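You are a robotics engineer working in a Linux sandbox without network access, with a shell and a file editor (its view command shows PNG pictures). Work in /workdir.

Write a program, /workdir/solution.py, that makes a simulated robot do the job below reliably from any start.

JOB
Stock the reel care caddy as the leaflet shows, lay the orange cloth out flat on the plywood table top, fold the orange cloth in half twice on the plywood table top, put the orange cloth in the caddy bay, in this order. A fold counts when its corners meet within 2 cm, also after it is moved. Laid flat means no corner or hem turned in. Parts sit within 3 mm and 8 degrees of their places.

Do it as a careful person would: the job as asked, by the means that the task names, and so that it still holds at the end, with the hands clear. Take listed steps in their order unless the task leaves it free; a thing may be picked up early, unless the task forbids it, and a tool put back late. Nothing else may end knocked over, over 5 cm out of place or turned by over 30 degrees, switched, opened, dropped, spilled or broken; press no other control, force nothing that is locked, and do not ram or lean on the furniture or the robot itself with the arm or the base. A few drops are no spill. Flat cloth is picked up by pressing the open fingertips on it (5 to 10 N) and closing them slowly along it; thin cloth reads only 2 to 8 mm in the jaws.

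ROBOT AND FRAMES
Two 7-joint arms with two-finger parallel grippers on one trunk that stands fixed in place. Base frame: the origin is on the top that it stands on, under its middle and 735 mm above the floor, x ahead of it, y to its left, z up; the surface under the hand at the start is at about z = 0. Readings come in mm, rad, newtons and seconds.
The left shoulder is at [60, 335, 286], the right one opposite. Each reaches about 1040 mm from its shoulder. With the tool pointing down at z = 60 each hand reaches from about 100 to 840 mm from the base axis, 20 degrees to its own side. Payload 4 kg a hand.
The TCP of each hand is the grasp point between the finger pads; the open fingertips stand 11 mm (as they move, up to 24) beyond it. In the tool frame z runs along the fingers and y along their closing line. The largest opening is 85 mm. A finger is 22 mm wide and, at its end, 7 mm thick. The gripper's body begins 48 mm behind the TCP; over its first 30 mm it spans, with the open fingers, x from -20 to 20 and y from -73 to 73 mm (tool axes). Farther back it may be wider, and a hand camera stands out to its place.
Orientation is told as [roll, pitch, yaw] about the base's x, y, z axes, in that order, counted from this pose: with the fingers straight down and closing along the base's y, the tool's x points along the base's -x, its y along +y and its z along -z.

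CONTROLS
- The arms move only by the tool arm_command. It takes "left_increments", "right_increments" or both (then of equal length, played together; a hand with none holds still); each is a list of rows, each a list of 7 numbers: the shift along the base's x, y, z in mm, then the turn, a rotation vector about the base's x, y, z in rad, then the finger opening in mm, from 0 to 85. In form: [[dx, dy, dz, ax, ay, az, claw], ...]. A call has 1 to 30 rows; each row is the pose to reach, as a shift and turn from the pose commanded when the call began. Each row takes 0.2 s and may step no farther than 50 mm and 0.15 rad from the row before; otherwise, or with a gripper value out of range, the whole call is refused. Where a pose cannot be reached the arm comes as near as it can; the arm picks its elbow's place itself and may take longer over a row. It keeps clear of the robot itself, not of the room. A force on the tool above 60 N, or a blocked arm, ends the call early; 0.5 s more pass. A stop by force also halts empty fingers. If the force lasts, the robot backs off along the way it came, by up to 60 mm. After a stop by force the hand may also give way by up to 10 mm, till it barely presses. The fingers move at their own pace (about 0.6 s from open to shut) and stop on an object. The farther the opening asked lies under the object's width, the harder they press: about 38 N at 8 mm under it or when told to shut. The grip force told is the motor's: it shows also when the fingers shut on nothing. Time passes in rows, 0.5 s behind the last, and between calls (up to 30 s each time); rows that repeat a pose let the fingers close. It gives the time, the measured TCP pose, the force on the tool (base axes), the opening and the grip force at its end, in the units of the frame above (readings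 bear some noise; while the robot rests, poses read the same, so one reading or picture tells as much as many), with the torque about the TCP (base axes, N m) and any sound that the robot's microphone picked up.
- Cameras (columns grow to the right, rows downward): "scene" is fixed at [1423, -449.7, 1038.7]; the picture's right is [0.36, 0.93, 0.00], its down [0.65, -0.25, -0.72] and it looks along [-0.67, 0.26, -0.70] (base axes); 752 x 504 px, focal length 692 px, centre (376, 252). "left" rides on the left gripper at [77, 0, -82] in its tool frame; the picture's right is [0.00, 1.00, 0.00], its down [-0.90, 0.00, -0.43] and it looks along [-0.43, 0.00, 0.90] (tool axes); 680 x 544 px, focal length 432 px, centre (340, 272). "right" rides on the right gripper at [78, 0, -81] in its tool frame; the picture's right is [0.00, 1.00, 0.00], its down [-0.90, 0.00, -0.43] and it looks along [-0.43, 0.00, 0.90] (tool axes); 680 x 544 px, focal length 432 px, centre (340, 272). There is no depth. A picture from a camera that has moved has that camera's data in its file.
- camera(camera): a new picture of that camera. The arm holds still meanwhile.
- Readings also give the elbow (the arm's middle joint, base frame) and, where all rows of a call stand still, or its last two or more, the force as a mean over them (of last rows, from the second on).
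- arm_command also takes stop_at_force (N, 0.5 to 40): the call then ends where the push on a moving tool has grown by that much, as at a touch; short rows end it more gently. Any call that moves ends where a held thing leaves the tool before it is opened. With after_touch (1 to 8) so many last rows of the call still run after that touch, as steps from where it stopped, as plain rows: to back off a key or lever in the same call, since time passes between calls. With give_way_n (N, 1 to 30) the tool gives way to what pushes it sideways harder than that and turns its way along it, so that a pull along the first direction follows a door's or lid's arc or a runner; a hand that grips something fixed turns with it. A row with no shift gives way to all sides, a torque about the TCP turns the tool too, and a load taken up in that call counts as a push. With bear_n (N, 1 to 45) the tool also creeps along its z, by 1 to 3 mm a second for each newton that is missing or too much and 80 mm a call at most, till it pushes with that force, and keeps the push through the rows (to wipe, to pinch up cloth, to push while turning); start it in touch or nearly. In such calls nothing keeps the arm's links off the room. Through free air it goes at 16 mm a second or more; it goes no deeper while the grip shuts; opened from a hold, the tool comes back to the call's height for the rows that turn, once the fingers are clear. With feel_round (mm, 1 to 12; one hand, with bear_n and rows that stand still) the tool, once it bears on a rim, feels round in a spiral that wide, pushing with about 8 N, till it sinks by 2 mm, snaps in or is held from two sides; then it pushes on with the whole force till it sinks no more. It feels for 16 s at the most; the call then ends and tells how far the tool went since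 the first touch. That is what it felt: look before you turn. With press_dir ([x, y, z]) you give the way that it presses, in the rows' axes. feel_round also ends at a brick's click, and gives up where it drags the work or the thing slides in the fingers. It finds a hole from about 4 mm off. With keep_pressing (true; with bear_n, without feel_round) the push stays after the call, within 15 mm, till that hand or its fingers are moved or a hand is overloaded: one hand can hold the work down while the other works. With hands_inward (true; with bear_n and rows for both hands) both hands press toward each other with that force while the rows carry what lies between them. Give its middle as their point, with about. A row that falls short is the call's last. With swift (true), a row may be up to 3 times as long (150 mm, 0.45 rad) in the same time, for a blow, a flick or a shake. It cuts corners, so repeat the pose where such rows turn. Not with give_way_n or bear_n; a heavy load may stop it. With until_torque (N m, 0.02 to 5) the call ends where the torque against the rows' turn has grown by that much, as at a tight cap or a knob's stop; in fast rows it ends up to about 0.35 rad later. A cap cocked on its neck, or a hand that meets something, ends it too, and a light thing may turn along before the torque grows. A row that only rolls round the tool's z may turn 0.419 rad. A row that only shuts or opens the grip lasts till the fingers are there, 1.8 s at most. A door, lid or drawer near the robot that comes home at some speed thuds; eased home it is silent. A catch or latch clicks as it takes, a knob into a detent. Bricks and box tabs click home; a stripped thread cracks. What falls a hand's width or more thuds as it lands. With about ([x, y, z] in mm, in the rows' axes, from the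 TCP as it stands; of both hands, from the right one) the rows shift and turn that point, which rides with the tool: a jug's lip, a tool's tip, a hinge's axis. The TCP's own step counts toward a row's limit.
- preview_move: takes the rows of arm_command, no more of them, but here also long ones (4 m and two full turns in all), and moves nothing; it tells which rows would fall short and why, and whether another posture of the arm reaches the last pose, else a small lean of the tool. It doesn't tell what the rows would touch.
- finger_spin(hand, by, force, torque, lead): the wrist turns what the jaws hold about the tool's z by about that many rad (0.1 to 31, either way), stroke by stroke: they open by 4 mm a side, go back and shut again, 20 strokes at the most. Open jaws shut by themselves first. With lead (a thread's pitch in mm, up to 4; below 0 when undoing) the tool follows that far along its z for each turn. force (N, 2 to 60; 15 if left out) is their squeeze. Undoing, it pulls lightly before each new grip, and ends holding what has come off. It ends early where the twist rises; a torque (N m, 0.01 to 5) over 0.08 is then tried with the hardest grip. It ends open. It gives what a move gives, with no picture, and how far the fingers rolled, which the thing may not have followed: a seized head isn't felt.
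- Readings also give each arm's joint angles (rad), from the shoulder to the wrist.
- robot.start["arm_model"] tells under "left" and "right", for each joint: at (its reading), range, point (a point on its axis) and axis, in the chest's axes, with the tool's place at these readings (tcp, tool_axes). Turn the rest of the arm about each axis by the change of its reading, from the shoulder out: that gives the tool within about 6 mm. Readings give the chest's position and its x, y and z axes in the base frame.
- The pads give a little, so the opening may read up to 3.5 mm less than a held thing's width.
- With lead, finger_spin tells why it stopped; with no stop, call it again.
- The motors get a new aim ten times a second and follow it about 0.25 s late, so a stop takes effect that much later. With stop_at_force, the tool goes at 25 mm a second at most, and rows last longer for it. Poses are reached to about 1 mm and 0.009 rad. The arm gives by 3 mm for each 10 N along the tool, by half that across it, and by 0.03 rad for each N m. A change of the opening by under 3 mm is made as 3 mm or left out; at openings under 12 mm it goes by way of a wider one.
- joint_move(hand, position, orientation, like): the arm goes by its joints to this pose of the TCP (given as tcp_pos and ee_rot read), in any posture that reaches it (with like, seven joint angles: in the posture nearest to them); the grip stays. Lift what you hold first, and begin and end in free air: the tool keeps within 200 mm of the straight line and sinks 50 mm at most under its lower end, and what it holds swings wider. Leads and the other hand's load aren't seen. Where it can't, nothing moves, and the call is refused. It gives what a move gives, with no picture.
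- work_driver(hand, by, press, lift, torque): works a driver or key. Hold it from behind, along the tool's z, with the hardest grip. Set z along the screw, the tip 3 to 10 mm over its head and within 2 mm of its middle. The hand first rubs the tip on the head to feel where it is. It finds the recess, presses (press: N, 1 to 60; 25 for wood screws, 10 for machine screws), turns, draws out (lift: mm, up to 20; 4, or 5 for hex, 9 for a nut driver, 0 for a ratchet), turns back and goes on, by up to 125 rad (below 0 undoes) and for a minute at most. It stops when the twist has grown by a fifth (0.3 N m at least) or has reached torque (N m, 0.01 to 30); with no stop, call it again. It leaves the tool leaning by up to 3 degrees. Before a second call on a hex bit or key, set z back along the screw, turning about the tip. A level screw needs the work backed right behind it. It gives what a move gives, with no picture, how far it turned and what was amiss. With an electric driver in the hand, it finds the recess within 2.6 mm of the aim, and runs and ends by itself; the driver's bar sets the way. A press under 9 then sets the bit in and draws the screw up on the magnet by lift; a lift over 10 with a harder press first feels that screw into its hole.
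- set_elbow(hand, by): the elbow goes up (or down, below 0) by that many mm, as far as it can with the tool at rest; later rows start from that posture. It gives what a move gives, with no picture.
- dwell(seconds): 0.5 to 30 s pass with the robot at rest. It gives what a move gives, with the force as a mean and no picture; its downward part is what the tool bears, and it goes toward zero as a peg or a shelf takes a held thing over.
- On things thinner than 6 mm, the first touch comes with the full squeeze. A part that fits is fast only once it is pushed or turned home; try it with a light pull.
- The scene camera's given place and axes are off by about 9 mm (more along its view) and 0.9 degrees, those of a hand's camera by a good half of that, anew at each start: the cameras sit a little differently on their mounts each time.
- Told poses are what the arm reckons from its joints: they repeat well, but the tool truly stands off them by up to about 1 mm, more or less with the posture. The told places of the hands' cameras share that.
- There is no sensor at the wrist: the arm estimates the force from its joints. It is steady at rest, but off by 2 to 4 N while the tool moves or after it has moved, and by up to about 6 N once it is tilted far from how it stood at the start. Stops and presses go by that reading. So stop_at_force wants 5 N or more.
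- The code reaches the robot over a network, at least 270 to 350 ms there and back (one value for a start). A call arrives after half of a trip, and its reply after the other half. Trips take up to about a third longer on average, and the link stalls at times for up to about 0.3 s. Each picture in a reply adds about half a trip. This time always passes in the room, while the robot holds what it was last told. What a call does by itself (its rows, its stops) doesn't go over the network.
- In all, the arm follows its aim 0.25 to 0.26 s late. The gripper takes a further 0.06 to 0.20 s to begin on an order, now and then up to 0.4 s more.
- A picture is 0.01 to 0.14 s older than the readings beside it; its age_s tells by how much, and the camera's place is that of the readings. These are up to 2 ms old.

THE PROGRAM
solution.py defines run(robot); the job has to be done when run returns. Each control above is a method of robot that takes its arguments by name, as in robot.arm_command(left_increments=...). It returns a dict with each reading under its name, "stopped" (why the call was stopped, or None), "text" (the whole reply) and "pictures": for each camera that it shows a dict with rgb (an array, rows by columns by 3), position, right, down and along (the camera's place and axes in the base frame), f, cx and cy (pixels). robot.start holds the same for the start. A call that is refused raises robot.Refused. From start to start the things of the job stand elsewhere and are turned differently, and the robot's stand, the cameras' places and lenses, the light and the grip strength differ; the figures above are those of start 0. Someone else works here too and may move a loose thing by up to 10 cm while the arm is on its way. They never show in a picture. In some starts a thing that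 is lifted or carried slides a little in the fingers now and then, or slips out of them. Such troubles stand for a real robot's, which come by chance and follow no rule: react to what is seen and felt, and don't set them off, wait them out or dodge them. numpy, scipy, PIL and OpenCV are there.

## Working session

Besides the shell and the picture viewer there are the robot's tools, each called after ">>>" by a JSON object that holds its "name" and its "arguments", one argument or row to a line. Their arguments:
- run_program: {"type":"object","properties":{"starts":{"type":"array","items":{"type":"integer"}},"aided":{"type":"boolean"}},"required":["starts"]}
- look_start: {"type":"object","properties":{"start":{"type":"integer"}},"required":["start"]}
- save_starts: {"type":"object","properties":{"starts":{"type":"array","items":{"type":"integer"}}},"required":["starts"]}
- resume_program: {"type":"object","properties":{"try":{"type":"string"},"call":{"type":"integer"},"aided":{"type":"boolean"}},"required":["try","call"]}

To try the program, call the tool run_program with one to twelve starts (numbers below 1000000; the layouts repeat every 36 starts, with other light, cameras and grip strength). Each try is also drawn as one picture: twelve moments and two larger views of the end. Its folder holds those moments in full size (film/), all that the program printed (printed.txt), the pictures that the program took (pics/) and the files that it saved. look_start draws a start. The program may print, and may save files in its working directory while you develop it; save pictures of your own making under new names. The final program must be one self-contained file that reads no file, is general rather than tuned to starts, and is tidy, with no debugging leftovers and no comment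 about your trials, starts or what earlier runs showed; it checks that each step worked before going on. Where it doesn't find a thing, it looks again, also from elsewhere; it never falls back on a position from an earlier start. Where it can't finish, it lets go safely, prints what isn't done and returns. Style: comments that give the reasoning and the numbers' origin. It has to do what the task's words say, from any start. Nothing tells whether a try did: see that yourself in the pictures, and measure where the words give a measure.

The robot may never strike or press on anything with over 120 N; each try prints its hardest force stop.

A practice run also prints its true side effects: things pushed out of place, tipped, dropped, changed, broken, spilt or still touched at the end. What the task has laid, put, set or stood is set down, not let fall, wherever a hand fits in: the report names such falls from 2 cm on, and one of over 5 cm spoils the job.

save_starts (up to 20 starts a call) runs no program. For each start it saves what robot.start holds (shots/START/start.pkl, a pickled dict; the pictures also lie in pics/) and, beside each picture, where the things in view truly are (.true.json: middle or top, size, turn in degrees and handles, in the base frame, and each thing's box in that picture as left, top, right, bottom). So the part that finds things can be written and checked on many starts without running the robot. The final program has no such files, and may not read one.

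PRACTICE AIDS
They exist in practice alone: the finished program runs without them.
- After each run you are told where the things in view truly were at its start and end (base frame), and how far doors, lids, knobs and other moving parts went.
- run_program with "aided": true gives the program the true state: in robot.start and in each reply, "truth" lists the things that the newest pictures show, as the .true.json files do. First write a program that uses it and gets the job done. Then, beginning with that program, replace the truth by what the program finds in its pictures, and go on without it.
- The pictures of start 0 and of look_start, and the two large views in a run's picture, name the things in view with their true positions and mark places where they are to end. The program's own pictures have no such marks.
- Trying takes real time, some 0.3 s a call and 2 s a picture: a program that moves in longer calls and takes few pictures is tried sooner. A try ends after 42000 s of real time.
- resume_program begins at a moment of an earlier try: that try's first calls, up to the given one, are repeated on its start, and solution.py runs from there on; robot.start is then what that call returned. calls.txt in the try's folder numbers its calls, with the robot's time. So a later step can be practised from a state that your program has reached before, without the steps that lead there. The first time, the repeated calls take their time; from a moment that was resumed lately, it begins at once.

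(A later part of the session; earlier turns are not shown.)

>>> {"name": "run_program", "arguments": {
  "starts": [2,3,5,8,12,15,20,22,26,29,31,34],
  "aided": true
}}

```text
start 2: the program ran to its end; ended at 863 s after 344 calls; force stops 0; side effects: none; picture: runs/060_start2/film.png
truly, at the start (base frame, mm): grease jar middle [515.0, -77.0, 32.0], turned 42.0 degrees; polish jar middle [375.0, -77.0, 36.0], turned -42.0 degrees; cleaner bottle middle [445.0, -80.0, 52.0], turned 0.0 degrees; reel oil bottle middle [540.0, 8.0, 49.0], turned 57.0 degrees; swab tube middle [413.0, 6.0, 49.0], turned -19.0 degrees; wax stick middle [350.0, 3.0, 40.0], turned -57.0 degrees; graphite tube middle [477.0, 10.0, 46.0], turned 19.0 degrees; orange cloth middle [860.0, -2.0, 21.0], its own corners [[811.0, -85.0, 17.0], [878.0, -20.0, 1.0], [944.0, -46.0, 1.0], [778.0, 64.0, 1.0]], 25% lying open; plywood table top top [445.0, -2.0, 0.0], turned 0.0 degrees; caddy bay top [445.0, -28.0, 8.0], turned 0.0 degrees; caddy leaflet middle [477.0, 276.0, 133.0], turned 0.0 degrees; reel care caddy middle [445.0, -2.0, 14.0], turned 0.0 degrees
truly, at the end (base frame, mm): grease jar middle [337.0, 122.0, 32.0], turned 40.0 degrees; polish jar middle [384.0, 119.0, 36.0], turned -44.0 degrees; cleaner bottle middle [429.0, 117.0, 52.0], turned -3.0 degrees; reel oil bottle middle [468.0, 116.0, 49.0], turned 54.0 degrees; swab tube middle [504.0, 114.0, 49.0], turned -21.0 degrees; wax stick middle [535.0, 113.0, 40.0], turned -55.0 degrees; graphite tube middle [562.0, 112.0, 46.0], turned 0.0 degrees; orange cloth middle [452.0, -21.0, 13.0], its own corners [[528.0, -98.0, 14.0], [516.0, -95.0, 17.0], [526.0, -94.0, 11.0], [527.0, -94.0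, 12.0]], 26% lying open; plywood table top top [445.0, -2.0, 0.0], turned 0.0 degrees; caddy bay top [439.0, -17.0, 8.0], turned -2.0 degrees; caddy leaflet middle [477.0, 276.0, 133.0], turned 0.0 degrees

start 3: the program ran to its end; ended at 857 s after 345 calls; force stops 0; side effects: none; picture: runs/060_start3/film.png
truly, at the start (base frame, mm): grease jar middle [515.0, -77.0, 32.0], turned 42.0 degrees; polish jar middle [375.0, -77.0, 36.0], turned -42.0 degrees; cleaner bottle middle [445.0, -80.0, 52.0], turned 0.0 degrees; reel oil bottle middle [540.0, 8.0, 49.0], turned 57.0 degrees; swab tube middle [413.0, 6.0, 49.0], turned -19.0 degrees; wax stick middle [350.0, 3.0, 40.0], turned -57.0 degrees; graphite tube middle [477.0, 10.0, 46.0], turned 19.0 degrees; orange cloth middle [885.0, 43.0, 22.0], its own corners [[837.0, -48.0, 8.0], [886.0, 22.0, 1.0], [945.0, 14.0, 1.0], [793.0, 123.0, 1.0]], 24% lying open; plywood table top top [445.0, -2.0, 0.0], turned 0.0 degrees; caddy bay top [445.0, -28.0, 8.0], turned 0.0 degrees; caddy leaflet middle [464.0, 256.0, 133.0], turned 0.0 degrees; reel care caddy middle [445.0, -2.0, 14.0], turned 0.0 degrees
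truly, at the end (base frame, mm): grease jar middle [333.0, 129.0, 32.0], turned 30.0 degrees; polish jar middle [379.0, 120.0, 36.0], turned -53.0 degrees; cleaner bottle middle [422.0, 111.0, 52.0], turned -12.0 degrees; reel oil bottle middle [461.0, 103.0, 49.0], turned 45.0 degrees; swab tube middle [495.0, 97.0, 49.0], turned -28.0 degrees; wax stick middle [527.0, 91.0, 40.0], turned -68.0 degrees; graphite tube middle [554.0, 85.0, 46.0], turned 6.0 degrees; orange cloth middle [703.0, -18.0, 6.0], its own corners [[762.0, 65.0, 26.0], [737.0, 117.0, 8.0], [868.0, -85.0, 7.0], [641.0, -208.0, 1.0]], 55% lying open; plywood table top top [445.0, -2.0, 0.0], turned 0.0 degrees; caddy bay top [412.0, -23.0, 8.0], turned -11.0 degrees; caddy leaflet middle [464.0, 257.0, 133.0], turned -1.0 degrees

start 5: the program ran to its end; ended at 862 s after 362 calls; force stops 0; side effects: none; picture: runs/060_start5/film.png
truly, at the start (base frame, mm): grease jar middle [465.0, -77.0, 32.0], turned 42.0 degrees; polish jar middle [325.0, -77.0, 36.0], turned -42.0 degrees; cleaner bottle middle [395.0, -80.0, 52.0], turned 0.0 degrees; reel oil bottle middle [490.0, 8.0, 49.0], turned 57.0 degrees; swab tube middle [363.0, 6.0, 49.0], turned -19.0 degrees; wax stick middle [300.0, 3.0, 40.0], turned -57.0 degrees; graphite tube middle [427.0, 10.0, 46.0], turned 19.0 degrees; orange cloth middle [814.0, 4.0, 20.0], its own corners [[729.0, -65.0, 2.0], [802.0, -36.0, 1.0], [938.0, -69.0, 25.0], [774.0, 142.0, 1.0]], 33% lying open; plywood table top top [395.0, -2.0, 0.0], turned 0.0 degrees; caddy bay top [395.0, -28.0, 8.0], turned 0.0 degrees; caddy leaflet middle [419.0, 267.0, 133.0], turned 3.0 degrees; reel care caddy middle [395.0, -2.0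, 14.0], turned 0.0 degrees
truly, at the end (base frame, mm): grease jar middle [289.0, 106.0, 32.0], turned 42.0 degrees; polish jar middle [337.0, 106.0, 36.0], turned -42.0 degrees; cleaner bottle middle [381.0, 106.0, 52.0], turned 0.0 degrees; reel oil bottle middle [420.0, 105.0, 49.0], turned 56.0 degrees; swab tube middle [456.0, 104.0, 49.0], turned -19.0 degrees; wax stick middle [487.0, 105.0, 40.0], turned -57.0 degrees; graphite tube middle [515.0, 104.0, 46.0], turned 18.0 degrees; orange cloth middle [410.0, -35.0, 12.0], its own corners [[485.0, -109.0, 19.0], [469.0, -87.0, 9.0], [484.0, -109.0, 9.0], [488.0, -107.0, 18.0]], 25% lying open; plywood table top top [395.0, -2.0, 0.0], turned 0.0 degrees; caddy bay top [395.0, -29.0, 8.0], turned 0.0 degrees; caddy leaflet middle [419.0, 267.0, 133.0], turned 3.0 degrees

start 8: the program ran to its end; ended at 839 s after 338 calls; force stops 0; side effects: none; picture: runs/060_start8/film.png
truly, at the start (base frame, mm): grease jar middle [515.0, -77.0, 32.0], turned 42.0 degrees; polish jar middle [375.0, -77.0, 36.0], turned -42.0 degrees; cleaner bottle middle [445.0, -80.0, 52.0], turned 0.0 degrees; reel oil bottle middle [540.0, 8.0, 49.0], turned 57.0 degrees; swab tube middle [413.0, 6.0, 49.0], turned -19.0 degrees; wax stick middle [350.0, 3.0, 40.0], turned -57.0 degrees; graphite tube middle [477.0, 10.0, 46.0], turned 19.0 degrees; orange cloth middle [881.0, 63.0, 23.0], its own corners [[817.0, -15.0, 7.0], [889.0, 44.0, 2.0], [927.0, 11.0, 1.0], [799.0, 151.0, 1.0]], 24% lying open; plywood table top top [445.0, -2.0, 0.0], turned 0.0 degrees; caddy bay top [445.0, -28.0, 8.0], turned 0.0 degrees; caddy leaflet middle [409.0, 267.0, 133.0], turned -2.0 degrees; reel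 care caddy middle [445.0, -2.0, 14.0], turned 0.0 degrees
truly, at the end (base frame, mm): grease jar middle [336.0, 104.0, 32.0], turned 41.0 degrees; polish jar middle [385.0, 103.0, 36.0], turned -42.0 degrees; cleaner bottle middle [429.0, 104.0, 52.0], turned -1.0 degrees; reel oil bottle middle [469.0, 103.0, 49.0], turned 56.0 degrees; swab tube middle [504.0, 103.0, 49.0], turned -19.0 degrees; wax stick middle [536.0, 102.0, 40.0], turned -58.0 degrees; graphite tube middle [563.0, 103.0, 46.0], turned 19.0 degrees; orange cloth middle [745.0, -33.0, 3.0], its own corners [[624.0, 130.0, 1.0], [912.0, 97.0, 1.0], [871.0, -211.0, 7.0], [582.0, -140.0, 1.0]], 91% lying open; plywood table top top [445.0, -2.0, 0.0], turned 0.0 degrees; caddy bay top [443.0, -31.0, 8.0], turned 0.0 degrees; caddy leaflet middle [409.0, 269.0, 133.0], turned -2.0 degrees

start 12: the program ran to its end; ended at 1046 s after 417 calls; force stops 0; side effects: none; picture: runs/060_start12/film.png
truly, at the start (base frame, mm): grease jar middle [515.0, -77.0, 32.0], turned 42.0 degrees; polish jar middle [375.0, -77.0, 36.0], turned -42.0 degrees; cleaner bottle middle [445.0, -80.0, 52.0], turned 0.0 degrees; reel oil bottle middle [540.0, 8.0, 49.0], turned 57.0 degrees; swab tube middle [413.0, 6.0, 49.0], turned -19.0 degrees; wax stick middle [350.0, 3.0, 40.0], turned -57.0 degrees; graphite tube middle [477.0, 10.0, 46.0], turned 19.0 degrees; orange cloth middle [870.0, -6.0, 19.0], its own corners [[817.0, -95.0, 7.0], [878.0, -32.0, 1.0], [954.0, -48.0, 20.0], [770.0, 82.0, 1.0]], 28% lying open; plywood table top top [445.0, -2.0, 0.0], turned 0.0 degrees; caddy bay top [445.0, -28.0, 8.0], turned 0.0 degrees; caddy leaflet middle [408.0, 273.0, 133.0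], turned -3.0 degrees; reel care caddy middle [445.0, -2.0, 14.0], turned 0.0 degrees
truly, at the end (base frame, mm): grease jar middle [337.0, 106.0, 32.0], turned 41.0 degrees; polish jar middle [385.0, 107.0, 36.0], turned -42.0 degrees; cleaner bottle middle [429.0, 106.0, 52.0], turned 0.0 degrees; reel oil bottle middle [470.0, 107.0, 49.0], turned 57.0 degrees; swab tube middle [505.0, 106.0, 49.0], turned -20.0 degrees; wax stick middle [536.0, 105.0, 40.0], turned -57.0 degrees; graphite tube middle [564.0, 106.0, 46.0], turned 19.0 degrees; orange cloth middle [460.0, -31.0, 15.0], its own corners [[536.0, -106.0, 12.0], [530.0, -98.0, 20.0], [531.0, -108.0, 16.0], [529.0, -105.0, 14.0]], 25% lying open; plywood table top top [445.0, -2.0, 0.0], turned 0.0 degrees; caddy bay top [445.0, -28.0, 8.0], turned 0.0 degrees; caddy leaflet middle [408.0, 273.0, 133.0], turned -3.0 degrees

start 15: the program ran to its end; ended at 1070 s after 426 calls; force stops 0; side effects: none; picture: runs/060_start15/film.png
truly, at the start (base frame, mm): grease jar middle [310.0, -206.0, 32.0], turned -3.0 degrees; polish jar middle [211.0, -107.0, 36.0], turned -87.0 degrees; cleaner bottle middle [258.0, -159.0, 52.0], turned -45.0 degrees; reel oil bottle middle [388.0, -164.0, 49.0], turned 12.0 degrees; swab tube middle [296.0, -76.0, 49.0], turned -64.0 degrees; wax stick middle [250.0, -33.0, 40.0], turned -102.0 degrees; graphite tube middle [344.0, -118.0, 46.0], turned -26.0 degrees; orange cloth middle [617.0, -402.0, 21.0], its own corners [[527.0, -444.0, 5.0], [609.0, -433.0, 1.0], [697.0, -499.0, 40.0], [618.0, -274.0, 1.0]], 30% lying open; plywood table top top [313.0, -104.0, 0.0], turned -45.0 degrees; caddy bay top [295.0, -122.0, 8.0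], turned -45.0 degrees; caddy leaflet middle [472.0, 108.0, 133.0], turned -42.0 degrees; reel care caddy middle [313.0, -104.0, 14.0], turned -45.0 degrees
truly, at the end (base frame, mm): grease jar middle [313.0, 48.0, 32.0], turned -4.0 degrees; polish jar middle [347.0, 14.0, 36.0], turned -87.0 degrees; cleaner bottle middle [377.0, -16.0, 52.0], turned -44.0 degrees; reel oil bottle middle [406.0, -45.0, 49.0], turned 12.0 degrees; swab tube middle [431.0, -70.0, 49.0], turned -64.0 degrees; wax stick middle [453.0, -93.0, 40.0], turned -102.0 degrees; graphite tube middle [474.0, -112.0, 46.0], turned -27.0 degrees; orange cloth middle [269.0, -547.0, 4.0], its own corners [[273.0, -656.0, -1.0], [272.0, -646.0, 3.0], [268.0, -643.0, -5.0], [270.0, -649.0, -2.0]], 27% lying open; plywood table top top [313.0, -104.0, 0.0], turned -45.0 degrees; caddy bay top [295.0, -122.0, 8.0], turned -45.0 degrees

start 20: the program ran to its end; ended at 902 s after 362 calls; force stops 0; side effects: none; picture: runs/060_start20/film.png
truly, at the start (base frame, mm): grease jar middle [515.0, -77.0, 32.0], turned 42.0 degrees; polish jar middle [375.0, -77.0, 36.0], turned -42.0 degrees; cleaner bottle middle [445.0, -80.0, 52.0], turned 0.0 degrees; reel oil bottle middle [540.0, 8.0, 49.0], turned 57.0 degrees; swab tube middle [413.0, 6.0, 49.0], turned -19.0 degrees; wax stick middle [350.0, 3.0, 40.0], turned -57.0 degrees; graphite tube middle [477.0, 10.0, 46.0], turned 19.0 degrees; orange cloth middle [878.0, 45.0, 23.0], its own corners [[830.0, -37.0, 8.0], [891.0, 23.0, 2.0], [937.0, -19.0, 1.0], [815.0, 133.0, 1.0]], 21% lying open; plywood table top top [445.0, -2.0, 0.0], turned 0.0 degrees; caddy bay top [445.0, -28.0, 8.0], turned 0.0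 degrees; caddy leaflet middle [443.0, 258.0, 133.0], turned 0.0 degrees; reel care caddy middle [445.0, -2.0, 14.0], turned 0.0 degrees
truly, at the end (base frame, mm): grease jar middle [337.0, 105.0, 32.0], turned 41.0 degrees; polish jar middle [385.0, 105.0, 36.0], turned -41.0 degrees; cleaner bottle middle [429.0, 105.0, 52.0], turned 1.0 degrees; reel oil bottle middle [468.0, 105.0, 49.0], turned 56.0 degrees; swab tube middle [505.0, 105.0, 49.0], turned -19.0 degrees; wax stick middle [536.0, 105.0, 40.0], turned -58.0 degrees; graphite tube middle [564.0, 105.0, 46.0], turned 19.0 degrees; orange cloth middle [858.0, -154.0, 2.0], its own corners [[968.0, -291.0, 3.0], [889.0, 15.0, 1.0], [887.0, 16.0, 14.0], [969.0, -288.0, 3.0]], 51% lying open; plywood table top top [445.0, -2.0, 0.0], turned 0.0 degrees; caddy bay top [445.0, -28.0, 8.0], turned 0.0 degrees; caddy leaflet middle [443.0, 258.0, 133.0], turned 0.0 degrees

start 22: the program ran to its end; ended at 834 s after 342 calls; force stops 0; side effects: none; picture: runs/060_start22/film.png
truly, at the start (base frame, mm): grease jar middle [515.0, -77.0, 32.0], turned 42.0 degrees; polish jar middle [375.0, -77.0, 36.0], turned -42.0 degrees; cleaner bottle middle [445.0, -80.0, 52.0], turned 0.0 degrees; reel oil bottle middle [540.0, 8.0, 49.0], turned 57.0 degrees; swab tube middle [413.0, 6.0, 49.0], turned -19.0 degrees; wax stick middle [350.0, 3.0, 40.0], turned -57.0 degrees; graphite tube middle [477.0, 10.0, 46.0], turned 19.0 degrees; orange cloth middle [852.0, -14.0, 20.0], its own corners [[796.0, -104.0, 3.0], [863.0, -46.0, 2.0], [912.0, -45.0, 1.0], [766.0, 65.0, 1.0]], 26% lying open; plywood table top top [445.0, -2.0, 0.0], turned 0.0 degrees; caddy bay top [445.0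, -28.0, 8.0], turned 0.0 degrees; caddy leaflet middle [442.0, 285.0, 133.0], turned 0.0 degrees; reel care caddy middle [445.0, -2.0, 14.0], turned 0.0 degrees
truly, at the end (base frame, mm): grease jar middle [339.0, 104.0, 32.0], turned 41.0 degrees; polish jar middle [386.0, 103.0, 36.0], turned -43.0 degrees; cleaner bottle middle [430.0, 103.0, 52.0], turned 0.0 degrees; reel oil bottle middle [470.0, 102.0, 49.0], turned 56.0 degrees; swab tube middle [505.0, 102.0, 49.0], turned -18.0 degrees; wax stick middle [537.0, 102.0, 40.0], turned -57.0 degrees; graphite tube middle [565.0, 102.0, 46.0], turned 16.0 degrees; orange cloth middle [458.0, -36.0, 12.0], its own corners [[538.0, -109.0, 11.0], [525.0, -107.0, 17.0], [539.0, -103.0, 9.0], [538.0, -106.0, 10.0]], 26% lying open; plywood table top top [445.0, -2.0, 0.0], turned 0.0 degrees; caddy bay top [445.0, -31.0, 8.0], turned -1.0 degrees; caddy leaflet middle [442.0, 285.0, 133.0], turned 0.0 degrees

start 26: the program ran to its end; ended at 838 s after 327 calls; force stops 0; side effects: none; picture: runs/060_start26/film.png
truly, at the start (base frame, mm): grease jar middle [515.0, -77.0, 32.0], turned 42.0 degrees; polish jar middle [375.0, -77.0, 36.0], turned -42.0 degrees; cleaner bottle middle [445.0, -80.0, 52.0], turned 0.0 degrees; reel oil bottle middle [540.0, 8.0, 49.0], turned 57.0 degrees; swab tube middle [413.0, 6.0, 49.0], turned -19.0 degrees; wax stick middle [350.0, 3.0, 40.0], turned -57.0 degrees; graphite tube middle [477.0, 10.0, 46.0], turned 19.0 degrees; orange cloth middle [836.0, 56.0, 22.0], its own corners [[790.0, -35.0, 8.0], [857.0, 34.0, 2.0], [903.0, -10.0, 1.0], [764.0, 151.0, 1.0]], 23% lying open; plywood table top top [445.0, -2.0, 0.0], turned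 0.0 degrees; caddy bay top [445.0, -28.0, 8.0], turned 0.0 degrees; caddy leaflet middle [478.0, 266.0, 133.0], turned -5.0 degrees; reel care caddy middle [445.0, -2.0, 14.0], turned 0.0 degrees
truly, at the end (base frame, mm): grease jar middle [337.0, 105.0, 32.0], turned 42.0 degrees; polish jar middle [385.0, 106.0, 36.0], turned -42.0 degrees; cleaner bottle middle [430.0, 105.0, 52.0], turned -1.0 degrees; reel oil bottle middle [469.0, 105.0, 49.0], turned 57.0 degrees; swab tube middle [505.0, 106.0, 49.0], turned -19.0 degrees; wax stick middle [536.0, 105.0, 40.0], turned -57.0 degrees; graphite tube middle [564.0, 105.0, 46.0], turned 20.0 degrees; orange cloth middle [755.0, -40.0, 2.0], its own corners [[913.0, 111.0, 5.0], [628.0, 80.0, 1.0], [600.0, -192.0, 2.0], [905.0, -191.0, 14.0]], 97% lying open; plywood table top top [445.0, -2.0, 0.0], turned 0.0 degrees; caddy bay top [445.0, -28.0, 8.0], turned 0.0 degrees; caddy leaflet middle [478.0, 266.0, 133.0], turned -5.0 degrees

start 29: the program ran to its end; ended at 882 s after 356 calls; force stops 0; side effects: none; picture: runs/060_start29/film.png
truly, at the start (base frame, mm): grease jar middle [515.0, -77.0, 32.0], turned 42.0 degrees; polish jar middle [375.0, -77.0, 36.0], turned -42.0 degrees; cleaner bottle middle [445.0, -80.0, 52.0], turned 0.0 degrees; reel oil bottle middle [540.0, 8.0, 49.0], turned 57.0 degrees; swab tube middle [413.0, 6.0, 49.0], turned -19.0 degrees; wax stick middle [350.0, 3.0, 40.0], turned -57.0 degrees; graphite tube middle [477.0, 10.0, 46.0], turned 19.0 degrees; orange cloth middle [863.0, -11.0, 20.0], its own corners [[803.0, -108.0, 7.0], [869.0, -32.0, 1.0], [986.0, -48.0, 25.0], [768.0, 92.0, 1.0]], 30% lying open; plywood table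 top top [445.0, -2.0, 0.0], turned 0.0 degrees; caddy bay top [445.0, -28.0, 8.0], turned 0.0 degrees; caddy leaflet middle [471.0, 277.0, 133.0], turned 1.0 degrees; reel care caddy middle [445.0, -2.0, 14.0], turned 0.0 degrees
truly, at the end (base frame, mm): grease jar middle [337.0, 106.0, 32.0], turned 42.0 degrees; polish jar middle [385.0, 106.0, 36.0], turned -42.0 degrees; cleaner bottle middle [430.0, 105.0, 52.0], turned 0.0 degrees; reel oil bottle middle [470.0, 105.0, 49.0], turned 57.0 degrees; swab tube middle [505.0, 105.0, 49.0], turned -19.0 degrees; wax stick middle [537.0, 104.0, 40.0], turned -56.0 degrees; graphite tube middle [564.0, 105.0, 46.0], turned 18.0 degrees; orange cloth middle [455.0, -29.0, 12.0], its own corners [[534.0, -105.0, 11.0], [529.0, -100.0, 12.0], [528.0, -97.0, 14.0], [534.0, -102.0, 9.0]], 27% lying open; plywood table top top [445.0, -2.0, 0.0], turned 0.0 degrees; caddy bay top [445.0, -29.0, 8.0], turned 0.0 degrees; caddy leaflet middle [471.0, 277.0, 133.0], turned 1.0 degrees

start 31: the program ran to its end; ended at 810 s after 302 calls; force stops 6, the hardest at 77 N; side effects: none; picture: runs/060_start31/film.png
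truly, at the start (base frame, mm): grease jar middle [274.0, -312.0, 32.0], turned -3.0 degrees; polish jar middle [175.0, -214.0, 36.0], turned -87.0 degrees; cleaner bottle middle [223.0, -265.0, 52.0], turned -45.0 degrees; reel oil bottle middle [352.0, -270.0, 49.0], turned 12.0 degrees; swab tube middle [261.0, -182.0, 49.0], turned -64.0 degrees; wax stick middle [214.0, -139.0, 40.0], turned -102.0 degrees; graphite tube middle [309.0, -224.0, 46.0], turned -26.0 degrees; orange cloth middle [617.0, -481.0, 22.0], its own corners [[520.0, -480.0, 7.0], [599.0, -493.0, 1.0], [615.0, -552.0, 10.0], [647.0, -352.0, 1.0]], 26% lying open; plywood table top top [278.0, -210.0, 0.0], turned -45.0 degrees; caddy bay top [260.0, -228.0, 8.0], turned -45.0 degrees; caddy leaflet middle [469.0, -18.0, 133.0], turned -40.0 degrees; reel care caddy middle [278.0, -210.0, 14.0], turned -45.0 degrees
truly, at the end (base frame, mm): grease jar middle [298.0, -145.0, 32.0], turned -25.0 degrees; polish jar middle [315.0, -190.0, 36.0], turned -112.0 degrees; cleaner bottle middle [332.0, -230.0, 52.0], turned -73.0 degrees; reel oil bottle middle [347.0, -267.0, 49.0], turned -11.0 degrees; swab tube middle [360.0, -300.0, 49.0], turned -76.0 degrees; wax stick middle [372.0, -329.0, 40.0], turned -126.0 degrees; graphite tube middle [382.0, -355.0, 46.0], turned -56.0 degrees; orange cloth middle [467.0, -497.0, 24.0], its own corners [[432.0, -517.0, 22.0], [493.0, -519.0, 14.0], [478.0, -599.0, 1.0], [493.0, -547.0, 1.0]], 16% lying open; plywood table top top [278.0, -210.0, 0.0], turned -45.0 degrees; caddy bay top [213.0, -295.0, 8.0], turned -69.0 degrees

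start 34: the program ran to its end; ended at 825 s after 325 calls; force stops 0; side effects: none; picture: runs/060_start34/film.png
truly, at the start (base frame, mm): grease jar middle [515.0, -77.0, 32.0], turned 42.0 degrees; polish jar middle [375.0, -77.0, 36.0], turned -42.0 degrees; cleaner bottle middle [445.0, -80.0, 52.0], turned 0.0 degrees; reel oil bottle middle [540.0, 8.0, 49.0], turned 57.0 degrees; swab tube middle [413.0, 6.0, 49.0], turned -19.0 degrees; wax stick middle [350.0, 3.0, 40.0], turned -57.0 degrees; graphite tube middle [477.0, 10.0, 46.0], turned 19.0 degrees; orange cloth middle [891.0, -26.0, 23.0], its own corners [[812.0, -93.0, 6.0], [902.0, -53.0, 1.0], [958.0, -106.0, 2.0], [838.0, 85.0, 1.0]], 22% lying open; plywood table top top [445.0, -2.0, 0.0], turned 0.0 degrees; caddy bay top [445.0, -28.0, 8.0], turned 0.0 degrees; caddy leaflet middle [463.0, 273.0, 133.0], turned -2.0 degrees; reel care caddy middle [445.0, -2.0, 14.0], turned 0.0 degrees
truly, at the end (base frame, mm): grease jar middle [337.0, 105.0, 32.0], turned 42.0 degrees; polish jar middle [386.0, 107.0, 36.0], turned -42.0 degrees; cleaner bottle middle [429.0, 106.0, 52.0], turned 0.0 degrees; reel oil bottle middle [469.0, 106.0, 49.0], turned 56.0 degrees; swab tube middle [505.0, 107.0, 49.0], turned -20.0 degrees; wax stick middle [536.0, 106.0, 40.0], turned -57.0 degrees; graphite tube middle [564.0, 106.0, 46.0], turned 20.0 degrees; orange cloth middle [769.0, -37.0, 3.0], its own corners [[901.0, 79.0, 1.0], [651.0, 73.0, 7.0], [642.0, -213.0, 2.0], [936.0, -171.0, 1.0]], 87% lying open; plywood table top top [445.0, -2.0, 0.0], turned 0.0 degrees; caddy bay top [445.0, -28.0, 8.0], turned 0.0 degrees; caddy leaflet middle [463.0, 273.0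, 133.0], turned -2.0 degrees
```

```bash
cd /workdir; python3 dev/ev2.py '060_start*' -s 2>&1 | cut -c1-230 | head -150
```

```text
060_start2: stocked@316 25 MISS s 28 (190) (194) s 56 (156) (155) s 72 (196) s 72 (221) s 98 FLAT@611#245 sl 98 51 [ok [8,2,7,3,2] G[6,7]] fold1+#291 sl sl 51 sl 51 26 [ok [3,6,12,5,2] G12] fold2+#316 sl 28 26 [ok [-2,-10,11,3,-6]
060_start3: stocked@331 24 (194) (192) s 57 (219) s 96 FLAT@449#187 !!#217 !!#218 !!#220 !!#224 !!#225 52 [ok [10,1,7,4,0] G[6,9]] fold1+#234 sl sl 51 sl sl fold2-#243 51 (219) s 52 (221) s 40 (193) (198) s 46 (203) s 50 (194) (25
060_start5: stocked@331 33 (195) (283) s 47 (195) (211) s 86 (195) (218) s 94 w 94 FLAT@521#218 96 52 [ok [5,3,10,1,2] G[6,26]] fold1+#269 sl sl 48 sl sl 52 sl 51 sl 52 sl 51 sl 52 26 [ok [8,4,5,5,-3] G34] fold2+#332 sl 26 25 [ok 
060_start8: stocked@321 24 (191) (190) s 64 (218) s 99 FLAT@436#182 52 [BAD [4,-7,8,3,1] G[8,26]] fold1-#225 52 MISS F 50 (209) s 46 (196) (207) s 51 (262) s 47 (189) (229) s 78 !!#323 (216) s 91 timeup@833
060_start12: stocked@304 28 (194) (199) s 65 (215) s 89 (214) s 95 w w 96 w 96 (188) (186) s 87 (204) s 97 w 98 (218) F 86 w 87 (203) s 97 FLAT@735#294 100 sl 98 52 [ok [0,1,7,3,-1] G[6,21]] fold1+#351 sl sl 51 sl 52 sl 51 27 [ok 
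060_start15: stocked@326 30 (194) (245) s 51 (195) (196) s 81 (208) s 91 (224) s 90 (208) s 86 (178) (188) s 91 (217) F 80 (220) s 97 FLAT@789#294 51 [ok [1,-2,4,2,2] G[7,10]] fold1+#336 sl 49 sl 51 sl 51 27 [ok [7,8,6,4,-5] G13] 
060_start20: stocked@310 21 (167) (167) s 44 (151) (151) s 77 (138) 75 DRAG s 41 (272) s 59 (211) s 94 (216) s 96 w 96 (215) F 87 w 86 w 88 (214) s 100 FLAT@793#314 51 [ok [4,2,11,3,0] G[3,13]] fold1+#356 sl sl fold2-#356 51 timeu
060_start22: stocked@322 26 (188) (196) s 65 MISS s 66 (194) (220) s 96 FLAT@476#197 sl 98 sl 98 sl 98 98 (218) s fold1-#252 100 FLAT@615#254 50 [ok [5,3,4,3,0] G[3,8]] fold1+#295 sl 51 27 [ok [10,4,2,1,1] G9] fold2+#314 sl 25 26 
060_start26: stocked@303 23 (174) (173) s 32 (179) (174) s 52 (196) (213) s 70 (220) s 74 (193) (207) s 47 (262) s 59 (203) s 85 (214) s 88 (221) s 94 w 97 timeup@833
060_start29: stocked@329 30 (128) 38 DRAG s 35 (186) (196) s 38 slip MISS s 38 (192) (239) s 99 FLAT@557#227 52 [ok [5,3,10,2,3] G[9,13]] fold1+#269 sl sl 51 sl sl sl 49 sl 52 sl 50 sl 49 27 [ok [3,-3,3,-1,-2] G10] fold2+#325 sl 2
060_start31: slip stocked@371 26 !!#163 slip !!#169 MISS s 24 !!#179 !!#180 !!#181 !!#182 DRAG s 16 MISS DRAG s 16 MISS DRAG s 16 MISS DRAG s 16 MISS DRAG s 16 MISS DRAG s 16 MISS DRAG s 16 MISS DRAG s 16 MISS DRAG s 16 MISS DRAG 
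060_start34: stocked@312 22 MISS s 30 (181) (181) s 68 (237) s 96 FLAT@458#186 98 sl 98 sl 98 51 [ok [4,3,5,-6,-1] G[3,19]] fold1+#259 sl sl 51 sl sl fold2-#268 51 (217) s 50 (217) s 89 (218) s 87 timeup@820
```

```bash
cd /workdir; grep -n -E "STOP|Trace|Error|follow_caddy|stock|REFUSED" runs/060_start31/log.txt | cut -c1-260 | head -50; grep -h square_up runs/060_start*/log.txt
```

```text
46:follow_caddy True
71:follow_caddy True
86:  #46 113s/347r  {'stop_at_force': 6} | l [276.9 -56.   55.4] F[0 0 3] w38.1 g19 q3,5,6,7 [-0.3  0.3  0.7 -0.5] ez613 STOP: stopped in row 2 (left hand): the force on the tool changed by as much as was asked; the commanded pose now li
107:  #60 144s/470r  {'stop_at_force': 6} | l [311.1 -90.6  55.8] F[-1  0  2] w32.6 g19 q3,5,6,7 [-0.3  0.3  0.7 -0.5] ez593 STOP: stopped in row 2 (left hand): the force on the tool changed by as much as was asked; the commanded pose now li
128:  #74 177s/585r  {'stop_at_force': 6} | l [ 341.9 -121.3   56.4] F[0 1 1] w28.9 g19 q3,5,6,7 [-0.3  0.3  0.9 -0.4] ez573 STOP: stopped in row 3 (left hand): the force on the tool changed by as much as was asked; the commanded pose now li
150:  #89 212s/711r  {'stop_at_force': 6} | r [ 370.5 -149.7   55.5] F[-2  0  0] w24.5 g19 q3,5,6,7 [-0.   0.   0.5 -1.3] ez646 STOP: stopped in row 3 (right hand): the force on the tool changed by as much as was asked; the commanded pose now l
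172:  #104 248s/819r  {'stop_at_force': 6} | l [ 392.8 -176.6   74.7] F[-1 -1  1] w20.7 g20 q3,5,6,7 [-0.3  0.3  1.1 -0.4] ez535 STOP: stopped in row 2 (left hand): the force on the tool changed by as much as was asked; the commanded pose now li
178:  #108 254s/839r  {'stop_at_force': 6} | l [ 392.3 -176.5   55.8] F[-2 -1  2] w20.7 g19 q3,5,6,7 [-0.3  0.3  1.  -0.4] ez527 STOP: stopped in row 3 (left hand): the force on the tool changed by as much as was asked; the commanded pose now li
199:  #122 288s/959r  {'stop_at_force': 6} | l [ 414.4 -198.    55.8] F[ 0 -1  2] w16.7 g18 q3,5,6,7 [-0.3  0.3  1.1 -0.4] ez504 STOP: stopped in row 2 (left hand): the force on the tool changed by as much as was asked; the commanded pose now li
216:  #134 312s/1040r  {'stop_at_force': 10} | r [ 305.9 -228.4   96.2] F[-1 -1 -2] w9.2 g0 q3,5,6,7 [-0.   0.   0.5 -1.2] ez687 STOP: stopped in row 2 (right hand): the held thing left the tool; the commanded pose is now the measured one
225:follow_caddy False
243:  #150 356s/1189r  {'stop_at_force': 6} | r [ 435.6 -218.2   74.6] F[0 0 0] w13.6 g19 q3,5,6,7 [ 0.  -0.   0.6 -1. ] ez646 STOP: stopped in row 2 (right hand): the force on the tool changed by as much as was asked; the commanded pose now l
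249:  #154 361s/1212r  {'stop_at_force': 6} | r [ 436.6 -218.1   74.3] F[0 0 2] w13.6 g19 q3,5,6,7 [ 0.  -0.   0.6 -1. ] ez645 STOP: stopped in row 2 (right hand): the force on the tool changed by as much as was asked; the commanded pose now l
250:  #155 366s/1232r  {'bear_n': 8, 'feel_round': 3} | r [ 435.8 -217.7   55.6] F[ 0 -2  1] w13.6 g19 q3,5,6,7 [ 0.1 -0.1  0.5 -1. ] ez635 STOP: stopped in row 2 (right hand): it sank and bears again, or is held from two sides; the commanded pose is now t
251:  #156 367s/1238r  {'stop_at_force': 6} | r [ 435.9 -217.5   55.6] F[ 0 -2  1] w13.6 g19 q3,5,6,7 [ 0.1 -0.1  0.5 -1. ] ez636 STOP: stopped in row 2 (right hand): the force on the tool changed by as much as was asked; the commanded pose now l
259:EV {"kind": "stocked", "n": 160, "t": 371}
265:  #163 390s/1322r   | l [ 638.5 -374.8  243.8] F[0 0 3] w43.2 g9 q3,5,6,7 [-0.2  0.2  0.7 -0.2] ez472 | r [ 630.1 -528.3  143.6] F[ 1  0 -1] w40.5 g0 q3,5,6,7 [ 0.2 -0.2  1.   0.7] ez589 STOP: stopped in row 23 (left hand): the force on the tool passed its
266:  #164 392s/1335r   | l [ 641.6 -373.6  308.4] F[ 1 -3  1] w40.5 g0 q3,5,6,7 [-0.1  0.2  0.6 -0.3] ez509 | r [ 631.5 -527.9  244.3] F[-1  1 -2] w40.5 g0 q3,5,6,7 [ 0.2 -0.2  1.2  0.7] ez618 STOP: stopped in row 3 (left hand): the held thing left the tool; 
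271:  #169 407s/1397r   | l [ 648.  -366.   256.1] F[2 0 2] w40.5 g0 q3,5,6,7 [-0.1  0.3  0.7 -0.4] ez486 | r [ 623.8 -547.1  164.3] F[-2 -3  2] w40.5 g0 q3,5,6,7 [ 0.  -0.2  1.1  0.8] ez596 STOP: stopped in row 22 (left hand): the force on the tool passed its
287:  #179 438s/1748r   | r [ 597.8 -367.5  296.6] F[ 1 -1  2] w7.1 g25 q3,5,6,7 [ 0.2 -0.1  1.4 -0.4] ez652 STOP: stopped in row 10 (right hand): the force on the tool passed its limit at 77 N (the readings are from after th
289:  #180 440s/1794r   | r [ 590.6 -388.   297.7] F[1 1 2] w7.1 g26 q3,5,6,7 [ 0.2 -0.1  1.3 -0.3] ez663 STOP: stopped in row 5 (right hand): the force on the tool passed its limit at 74 N (the readings are from after the
291:  #181 442s/1840r   | r [ 584.8 -409.   298.8] F[0 0 7] w6.8 g34 q3,5,6,7 [ 0.1 -0.2  1.2 -0.2] ez670 STOP: stopped in row 5 (right hand): the force on the tool passed its limit at 72 N (the readings are from after the
293:  #182 444s/1877r   | r [ 566.7 -438.5  283.7] F[ 1  1 -9] w6.1 g30 q3,5,6,7 [ 0.1 -0.2  1.1 -0.1] ez677 STOP: stopped in row 5 (right hand): the force on the tool passed its limit at 62 N (the readings are from after the
NOTE square_up -5.2 -> 1.5 True
NOTE square_up -1.0 -> not pulled True
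NOTE square_up -0.2 -> not pulled True
NOTE square_up -1.6 -> not pulled True
NOTE square_up -2.9 -> not pulled True
NOTE square_up 1.2 -> not pulled True
NOTE square_up 1.5 -> not pulled True
NOTE square_up -2.4 -> not pulled True
NOTE square_up -4.7 -> 2.5 True
NOTE square_up 5.0 -> -2.3 True
NOTE square_up -0.7 -> not pulled True
```

```bash
cd /workdir; python3 dev/ev2.py '060_start*' -s 2>&1 | cut -c200-700 | grep -v '^$' | grep -v "MISS DRAG s 16 MISS"; for s in 20 34; do echo == $s; awk '/"fold1"/{f=1} f{print} /"fold2"/{exit}' runs/060_start$s/log.txt | cut -c1-250 | tail -14; done
```

```text
6 sl 28 26 [ok [-2,-10,11,3,-6] G12] stowed+#343 done@858
(198) s 46 (203) s 50 (194) (250) s 55 timeup@852
] G34] fold2+#332 sl 26 25 [ok [8,4,9,9,2] G29] stowed+#361 done@857
eup@833
51 sl sl 51 sl 52 sl 51 27 [ok [8,5,2,4,1] G14] fold2+#389 sl 26 25 [ok [0,-16,17,1,-1] G12] stowed+#416 done@1041
sl 51 27 [ok [7,8,6,4,-5] G13] fold2+#375 sl 27 sl 27 sl 27 sl 27 sl 27 sl 27 stowed-#422 27 timeup@1065
+#356 sl sl fold2-#356 51 timeup@895
2,1,1] G9] fold2+#314 sl 25 26 [ok [5,-1,-2,0,1] G16] stowed+#341 done@828
3,3,-1,-2] G10] fold2+#325 sl 26 27 [ok [0,0,3,-1,1] G10] stowed+#355 done@877
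meup@820
== 20
EV {"kind": "fold1", "n": 356, "t": 887, "ok": true}
NOTE slid None
NOTE slid None
NOTE edge None (array([ 920.96, -401.9 ,    0.  ]), array([-0.,  1.,  0.]))
EV {"kind": "fold2", "n": 356, "t": 887, "ok": false}
== 34
  #261 648s/3073r   | r [ 863.7 -177.5   44.1] F[0 1 0] w70.1 g0 q3,5,6,7 [-0.5 -0.2  0.9  1.2] ez371
  #262 649s/3078r   | r [ 864.3 -177.9   27.3] F[ 0  1 -1] w70.1 g0 q3,5,6,7 [-0.5 -0.2  0.9  1.2] ez360
  #263 653s/3103r  {'bear_n': 5, 'press_dir': [0, 0, -1]} | r [ 824.2 -251.4   20.8] F[-1  3  6] w70.4 g2 q3,5,6,7 [-0.3 -0.   1.2  1.1] ez383
  #264 655s/3111r   | r [ 822.6 -253.1   85.3] F[-1  1  0] w70.1 g0 q3,5,6,7 [-0.3 -0.   1.2  1.1] ez431
NOTE slid ([[789.0, -354.0], [925.0, -274.0], [762.0, -4.0], [635.0, -80.0]], np.float64(0.0))
  #265 658s/3118r   | l [499.7 400.8 449.8] F[ 1 -1  0] w84.8 g0 q3,5,6,7 [ 0.  -0.   1.8  0. ] ez683 | r [ 694.2 -196.4  256.1] F[ 2  2 -1] w84.8 g0 q3,5,6,7 [-0.  -0.   0.9  0. ] ez633
  #266 picture right
  #267 662s/3127r   | l [500.7 399.4 449.8] F[ 0 -1  0] w84.8 g0 q3,5,6,7 [ 0.  -0.   1.8  0. ] ez682 | r [ 648.5 -204.5  494.6] F[0 1 0] w84.8 g0 q3,5,6,7 [ 0.  -0.   1.6  0. ] ez658
  #268 picture right
EV {"kind": "look", "n": 268, "t": 662, "area": 0.5075442247658689, "whole": true, "quad": [[645.86, -66.45], [787.48, -350.38], [925.27, -274.42], [780.24, 1.89]], "own": [[772.0, -3.0, 7.0], [773.0, -21.0, 1.0], [923.0, -277.0, 1.0], [926.0, -275.0
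NOTE slid None
NOTE slid None
NOTE edge None (array([ 800.07, -400.77,    0.  ]), array([ 0.,  1., -0.]))
EV {"kind": "fold2", "n": 268, "t": 662, "ok": false}
```

```bash
cd /workdir; sed -n 256,296p runs/060_start31/log.txt | cut -c1-330; grep -h survey runs/060_start31/log.txt | cut -c1-300
```

```text
  #160 picture right
fit_rack 0.32 [-0.61 -5.93  4.02]
in_its_hole(graphite tube, [ 274.9  -215.44   -0.75]) -> True [0.0s]
EV {"kind": "stocked", "n": 160, "t": 371}
  #161 376s/1266r   | l [499.8 400.2 450.6] F[-1 -2  0] w85.3 g0 q3,5,6,7 [ 0.1 -0.   1.8  0. ] ez682 | r [ 452.1 -445.9  457.2] F[-1 -1 -2] w85.3 g0 q3,5,6,7 [0.3 0.  1.4 0. ] ez706
  #162 picture right
EV {"kind": "look", "n": 162, "t": 376, "area": 0.24633714880332985, "whole": true, "quad": [[514.77, -483.09], [660.94, -581.6], [746.77, -432.93], [651.42, -355.07]], "own": [[520.0, -480.0, 7.0], [599.0, -493.0, 1.0], [615.0, -552.0, 10.0], [647.0, -352.0, 1.0]], "open": 0.26, "top": 62.0}
EV {"kind": "tidied", "n": 162, "t": 376, "says": false, "faults": [], "own": [[520.0, -480.0, 7.0], [599.0, -493.0, 1.0], [615.0, -552.0, 10.0], [647.0, -352.0, 1.0]], "open": 0.26, "top": 62.0}
NOTE spread -0.44 [(array([ 632., -386.]), -38), (array([ 628., -528.]), 15)] Lane(middle=array([ 470., -490.,    0.]), heading=np.float64(-1.0471975511965976), trail=array([ 0.87,  0.5 , -0.  ])) over -0.2
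  #163 390s/1322r   | l [ 638.5 -374.8  243.8] F[0 0 3] w43.2 g9 q3,5,6,7 [-0.2  0.2  0.7 -0.2] ez472 | r [ 630.1 -528.3  143.6] F[ 1  0 -1] w40.5 g0 q3,5,6,7 [ 0.2 -0.2  1.   0.7] ez589 STOP: stopped in row 23 (left hand): the force on the tool passed its limit at 71 N (the readings are from after the
  #164 392s/1335r   | l [ 641.6 -373.6  308.4] F[ 1 -3  1] w40.5 g0 q3,5,6,7 [-0.1  0.2  0.6 -0.3] ez509 | r [ 631.5 -527.9  244.3] F[-1  1 -2] w40.5 g0 q3,5,6,7 [ 0.2 -0.2  1.2  0.7] ez618 STOP: stopped in row 3 (left hand): the held thing left the tool; the commanded pose is now the measured one
  #165 396s/1348r joint_move  | l [500.  400.  450.2] F[ 0 -2  0] w40.5 g0 q3,5,6,7 [ 0.  -0.   1.8  0. ] ez682
  #166 399s/1357r joint_move  | r [ 409.6 -605.1  450.3] F[-2  0 -1] w40.5 g0 q3,5,6,7 [ 0.8 -0.3  1.8  0.2] ez676
  #167 400s/1360r joint_move  | r [ 409.7 -605.3  450. ] F[-2  0 -1] w40.5 g0 q3,5,6,7 [ 0.8 -0.3  1.8  0.2] ez675
  #168 402s/1364r set_elbow {'by': 11.488533877043153} | r [ 409.9 -605.3  449.9] F[-1  2 -1] w40.5 g0 q3,5,6,7 [ 0.3 -0.1  1.8  0.1] ez682
  #169 407s/1397r   | l [ 648.  -366.   256.1] F[2 0 2] w40.5 g0 q3,5,6,7 [-0.1  0.3  0.7 -0.4] ez486 | r [ 623.8 -547.1  164.3] F[-2 -3  2] w40.5 g0 q3,5,6,7 [ 0.  -0.2  1.1  0.8] ez596 STOP: stopped in row 22 (left hand): the force on the tool passed its limit at 74 N (the readings are from after the
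NOTE pinch False [40.5, 40.5] [[623.92, -379.18, 24.65, -0.69, 0.56, -0.47, 40.0], [631.02, -527.43, 24.1, 0.24, 0.12, 0.03, 40.0]]
NOTE laid False False
  #170 412s/1420r   | l [499.7 399.9 449. ] F[ 0 -1  1] w85.3 g0 q3,5,6,7 [0.  0.  1.8 0. ] ez684 | r [ 540.1 -441.2  457.1] F[-2 -1 -1] w84.7 g0 q3,5,6,7 [ 0.1 -0.   1.4  0. ] ez699
  #171 picture right
EV {"kind": "look", "n": 171, "t": 412, "area": 0.1975442247658689, "whole": true, "quad": [[529.7, -542.88], [574.2, -606.03], [739.27, -591.18], [749.29, -449.84]], "own": [[520.0, -582.0, 13.0], [597.0, -540.0, 1.0], [660.0, -603.0, 44.0], [660.0, -450.0, 1.0]], "open": 0.24, "top": 61.0}
EV {"kind": "tidied", "n": 171, "t": 412, "says": false, "faults": [], "own": [[520.0, -582.0, 13.0], [597.0, -540.0, 1.0], [660.0, -603.0, 44.0], [660.0, -450.0, 1.0]], "open": 0.24, "top": 61.0}
  #172 418s/1439r   | l [500.  400.5 450.1] F[0 0 0] w85.3 g0 q3,5,6,7 [ 0.  -0.   1.8  0. ] ez683 | r [ 563.7 -540.9  142.2] F[ 0  1 -2] w40.5 g0 q3,5,6,7 [ 0.3 -0.2  1.1 -0.5] ez603
  #173 420s/1453r   | r [ 564.  -540.3   45.4] F[-1 -1  0] w40.5 g0 q3,5,6,7 [ 0.3 -0.2  0.8 -0.5] ez563
  #174 422s/1482r   | r [ 563.9 -541.2   30. ] F[-2 -1  5] w40.8 g1 q3,5,6,7 [ 0.2 -0.3  0.8 -0.5] ez556
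  #175 426s/1555r  {'bear_n': 8, 'press_dir': [0, 0, -1]} | r [ 564.8 -541.8   30.7] F[-1 -1  8] w8.5 g29 q3,5,6,7 [ 0.2 -0.3  0.8 -0.5] ez556
  #176 428s/1577r   | r [ 563.  -540.7   38.2] F[-1 -2  0] w8.2 g27 q3,5,6,7 [ 0.2 -0.2  0.8 -0.5] ez560
NOTE pinch True [8.2] [[563.7, -540.77, 22.92, -1.05, 0.0, 0.0, 40.0]]
  #177 434s/1672r   | r [ 635.  -289.2  346.7] F[-1  0  0] w7.5 g27 q3,5,6,7 [ 0.2 -0.1  1.7 -0.5] ez612
  #178 436s/1689r dwell {'seconds': 0.5}
NOTE clamped 7.5
  #179 438s/1748r   | r [ 597.8 -367.5  296.6] F[ 1 -1  2] w7.1 g25 q3,5,6,7 [ 0.2 -0.1  1.4 -0.4] ez652 STOP: stopped in row 10 (right hand): the force on the tool passed its limit at 77 N (the readings are from after th
NOTE clamped 7.1
  #180 440s/1794r   | r [ 590.6 -388.   297.7] F[1 1 2] w7.1 g26 q3,5,6,7 [ 0.2 -0.1  1.3 -0.3] ez663 STOP: stopped in row 5 (right hand): the force on the tool passed its limit at 74 N (the readings are from after the
NOTE clamped 7.1
  #181 442s/1840r   | r [ 584.8 -409.   298.8] F[0 0 7] w6.8 g34 q3,5,6,7 [ 0.1 -0.2  1.2 -0.2] ez670 STOP: stopped in row 5 (right hand): the force on the tool passed its limit at 72 N (the readings are from after the
NOTE clamped 6.8
  #182 444s/1877r   | r [ 566.7 -438.5  283.7] F[ 1  1 -9] w6.1 g30 q3,5,6,7 [ 0.1 -0.2  1.1 -0.1] ez677 STOP: stopped in row 5 (right hand): the force on the tool passed its limit at 62 N (the readings are from after the
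  #183 446s/1893r   | r [ 568.7 -437.6  388.8] F[-1 -1 -1] w40.1 g0 q3,5,6,7 [ 0.1 -0.2  1.4 -0.1] ez682
NOTE drag
NOTE laid False False
survey {'left': array([ 276.54, -208.29,   -0.79]), 'right': array([ 276.46, -209.66,   -0.79])} (np.float64(-235.0), np.float64(200.0), np.float64(155.0)) {'left': array([ 0.35,  2.24,  6.55, -0.  ,  0.  , -0.01]), 'right': array([ 1.89, -3.29, 12.43, -0.  ,  0.  ,  0.  ])}
EV {"kind": "surveyed", "n": 32, "t": 78}
```

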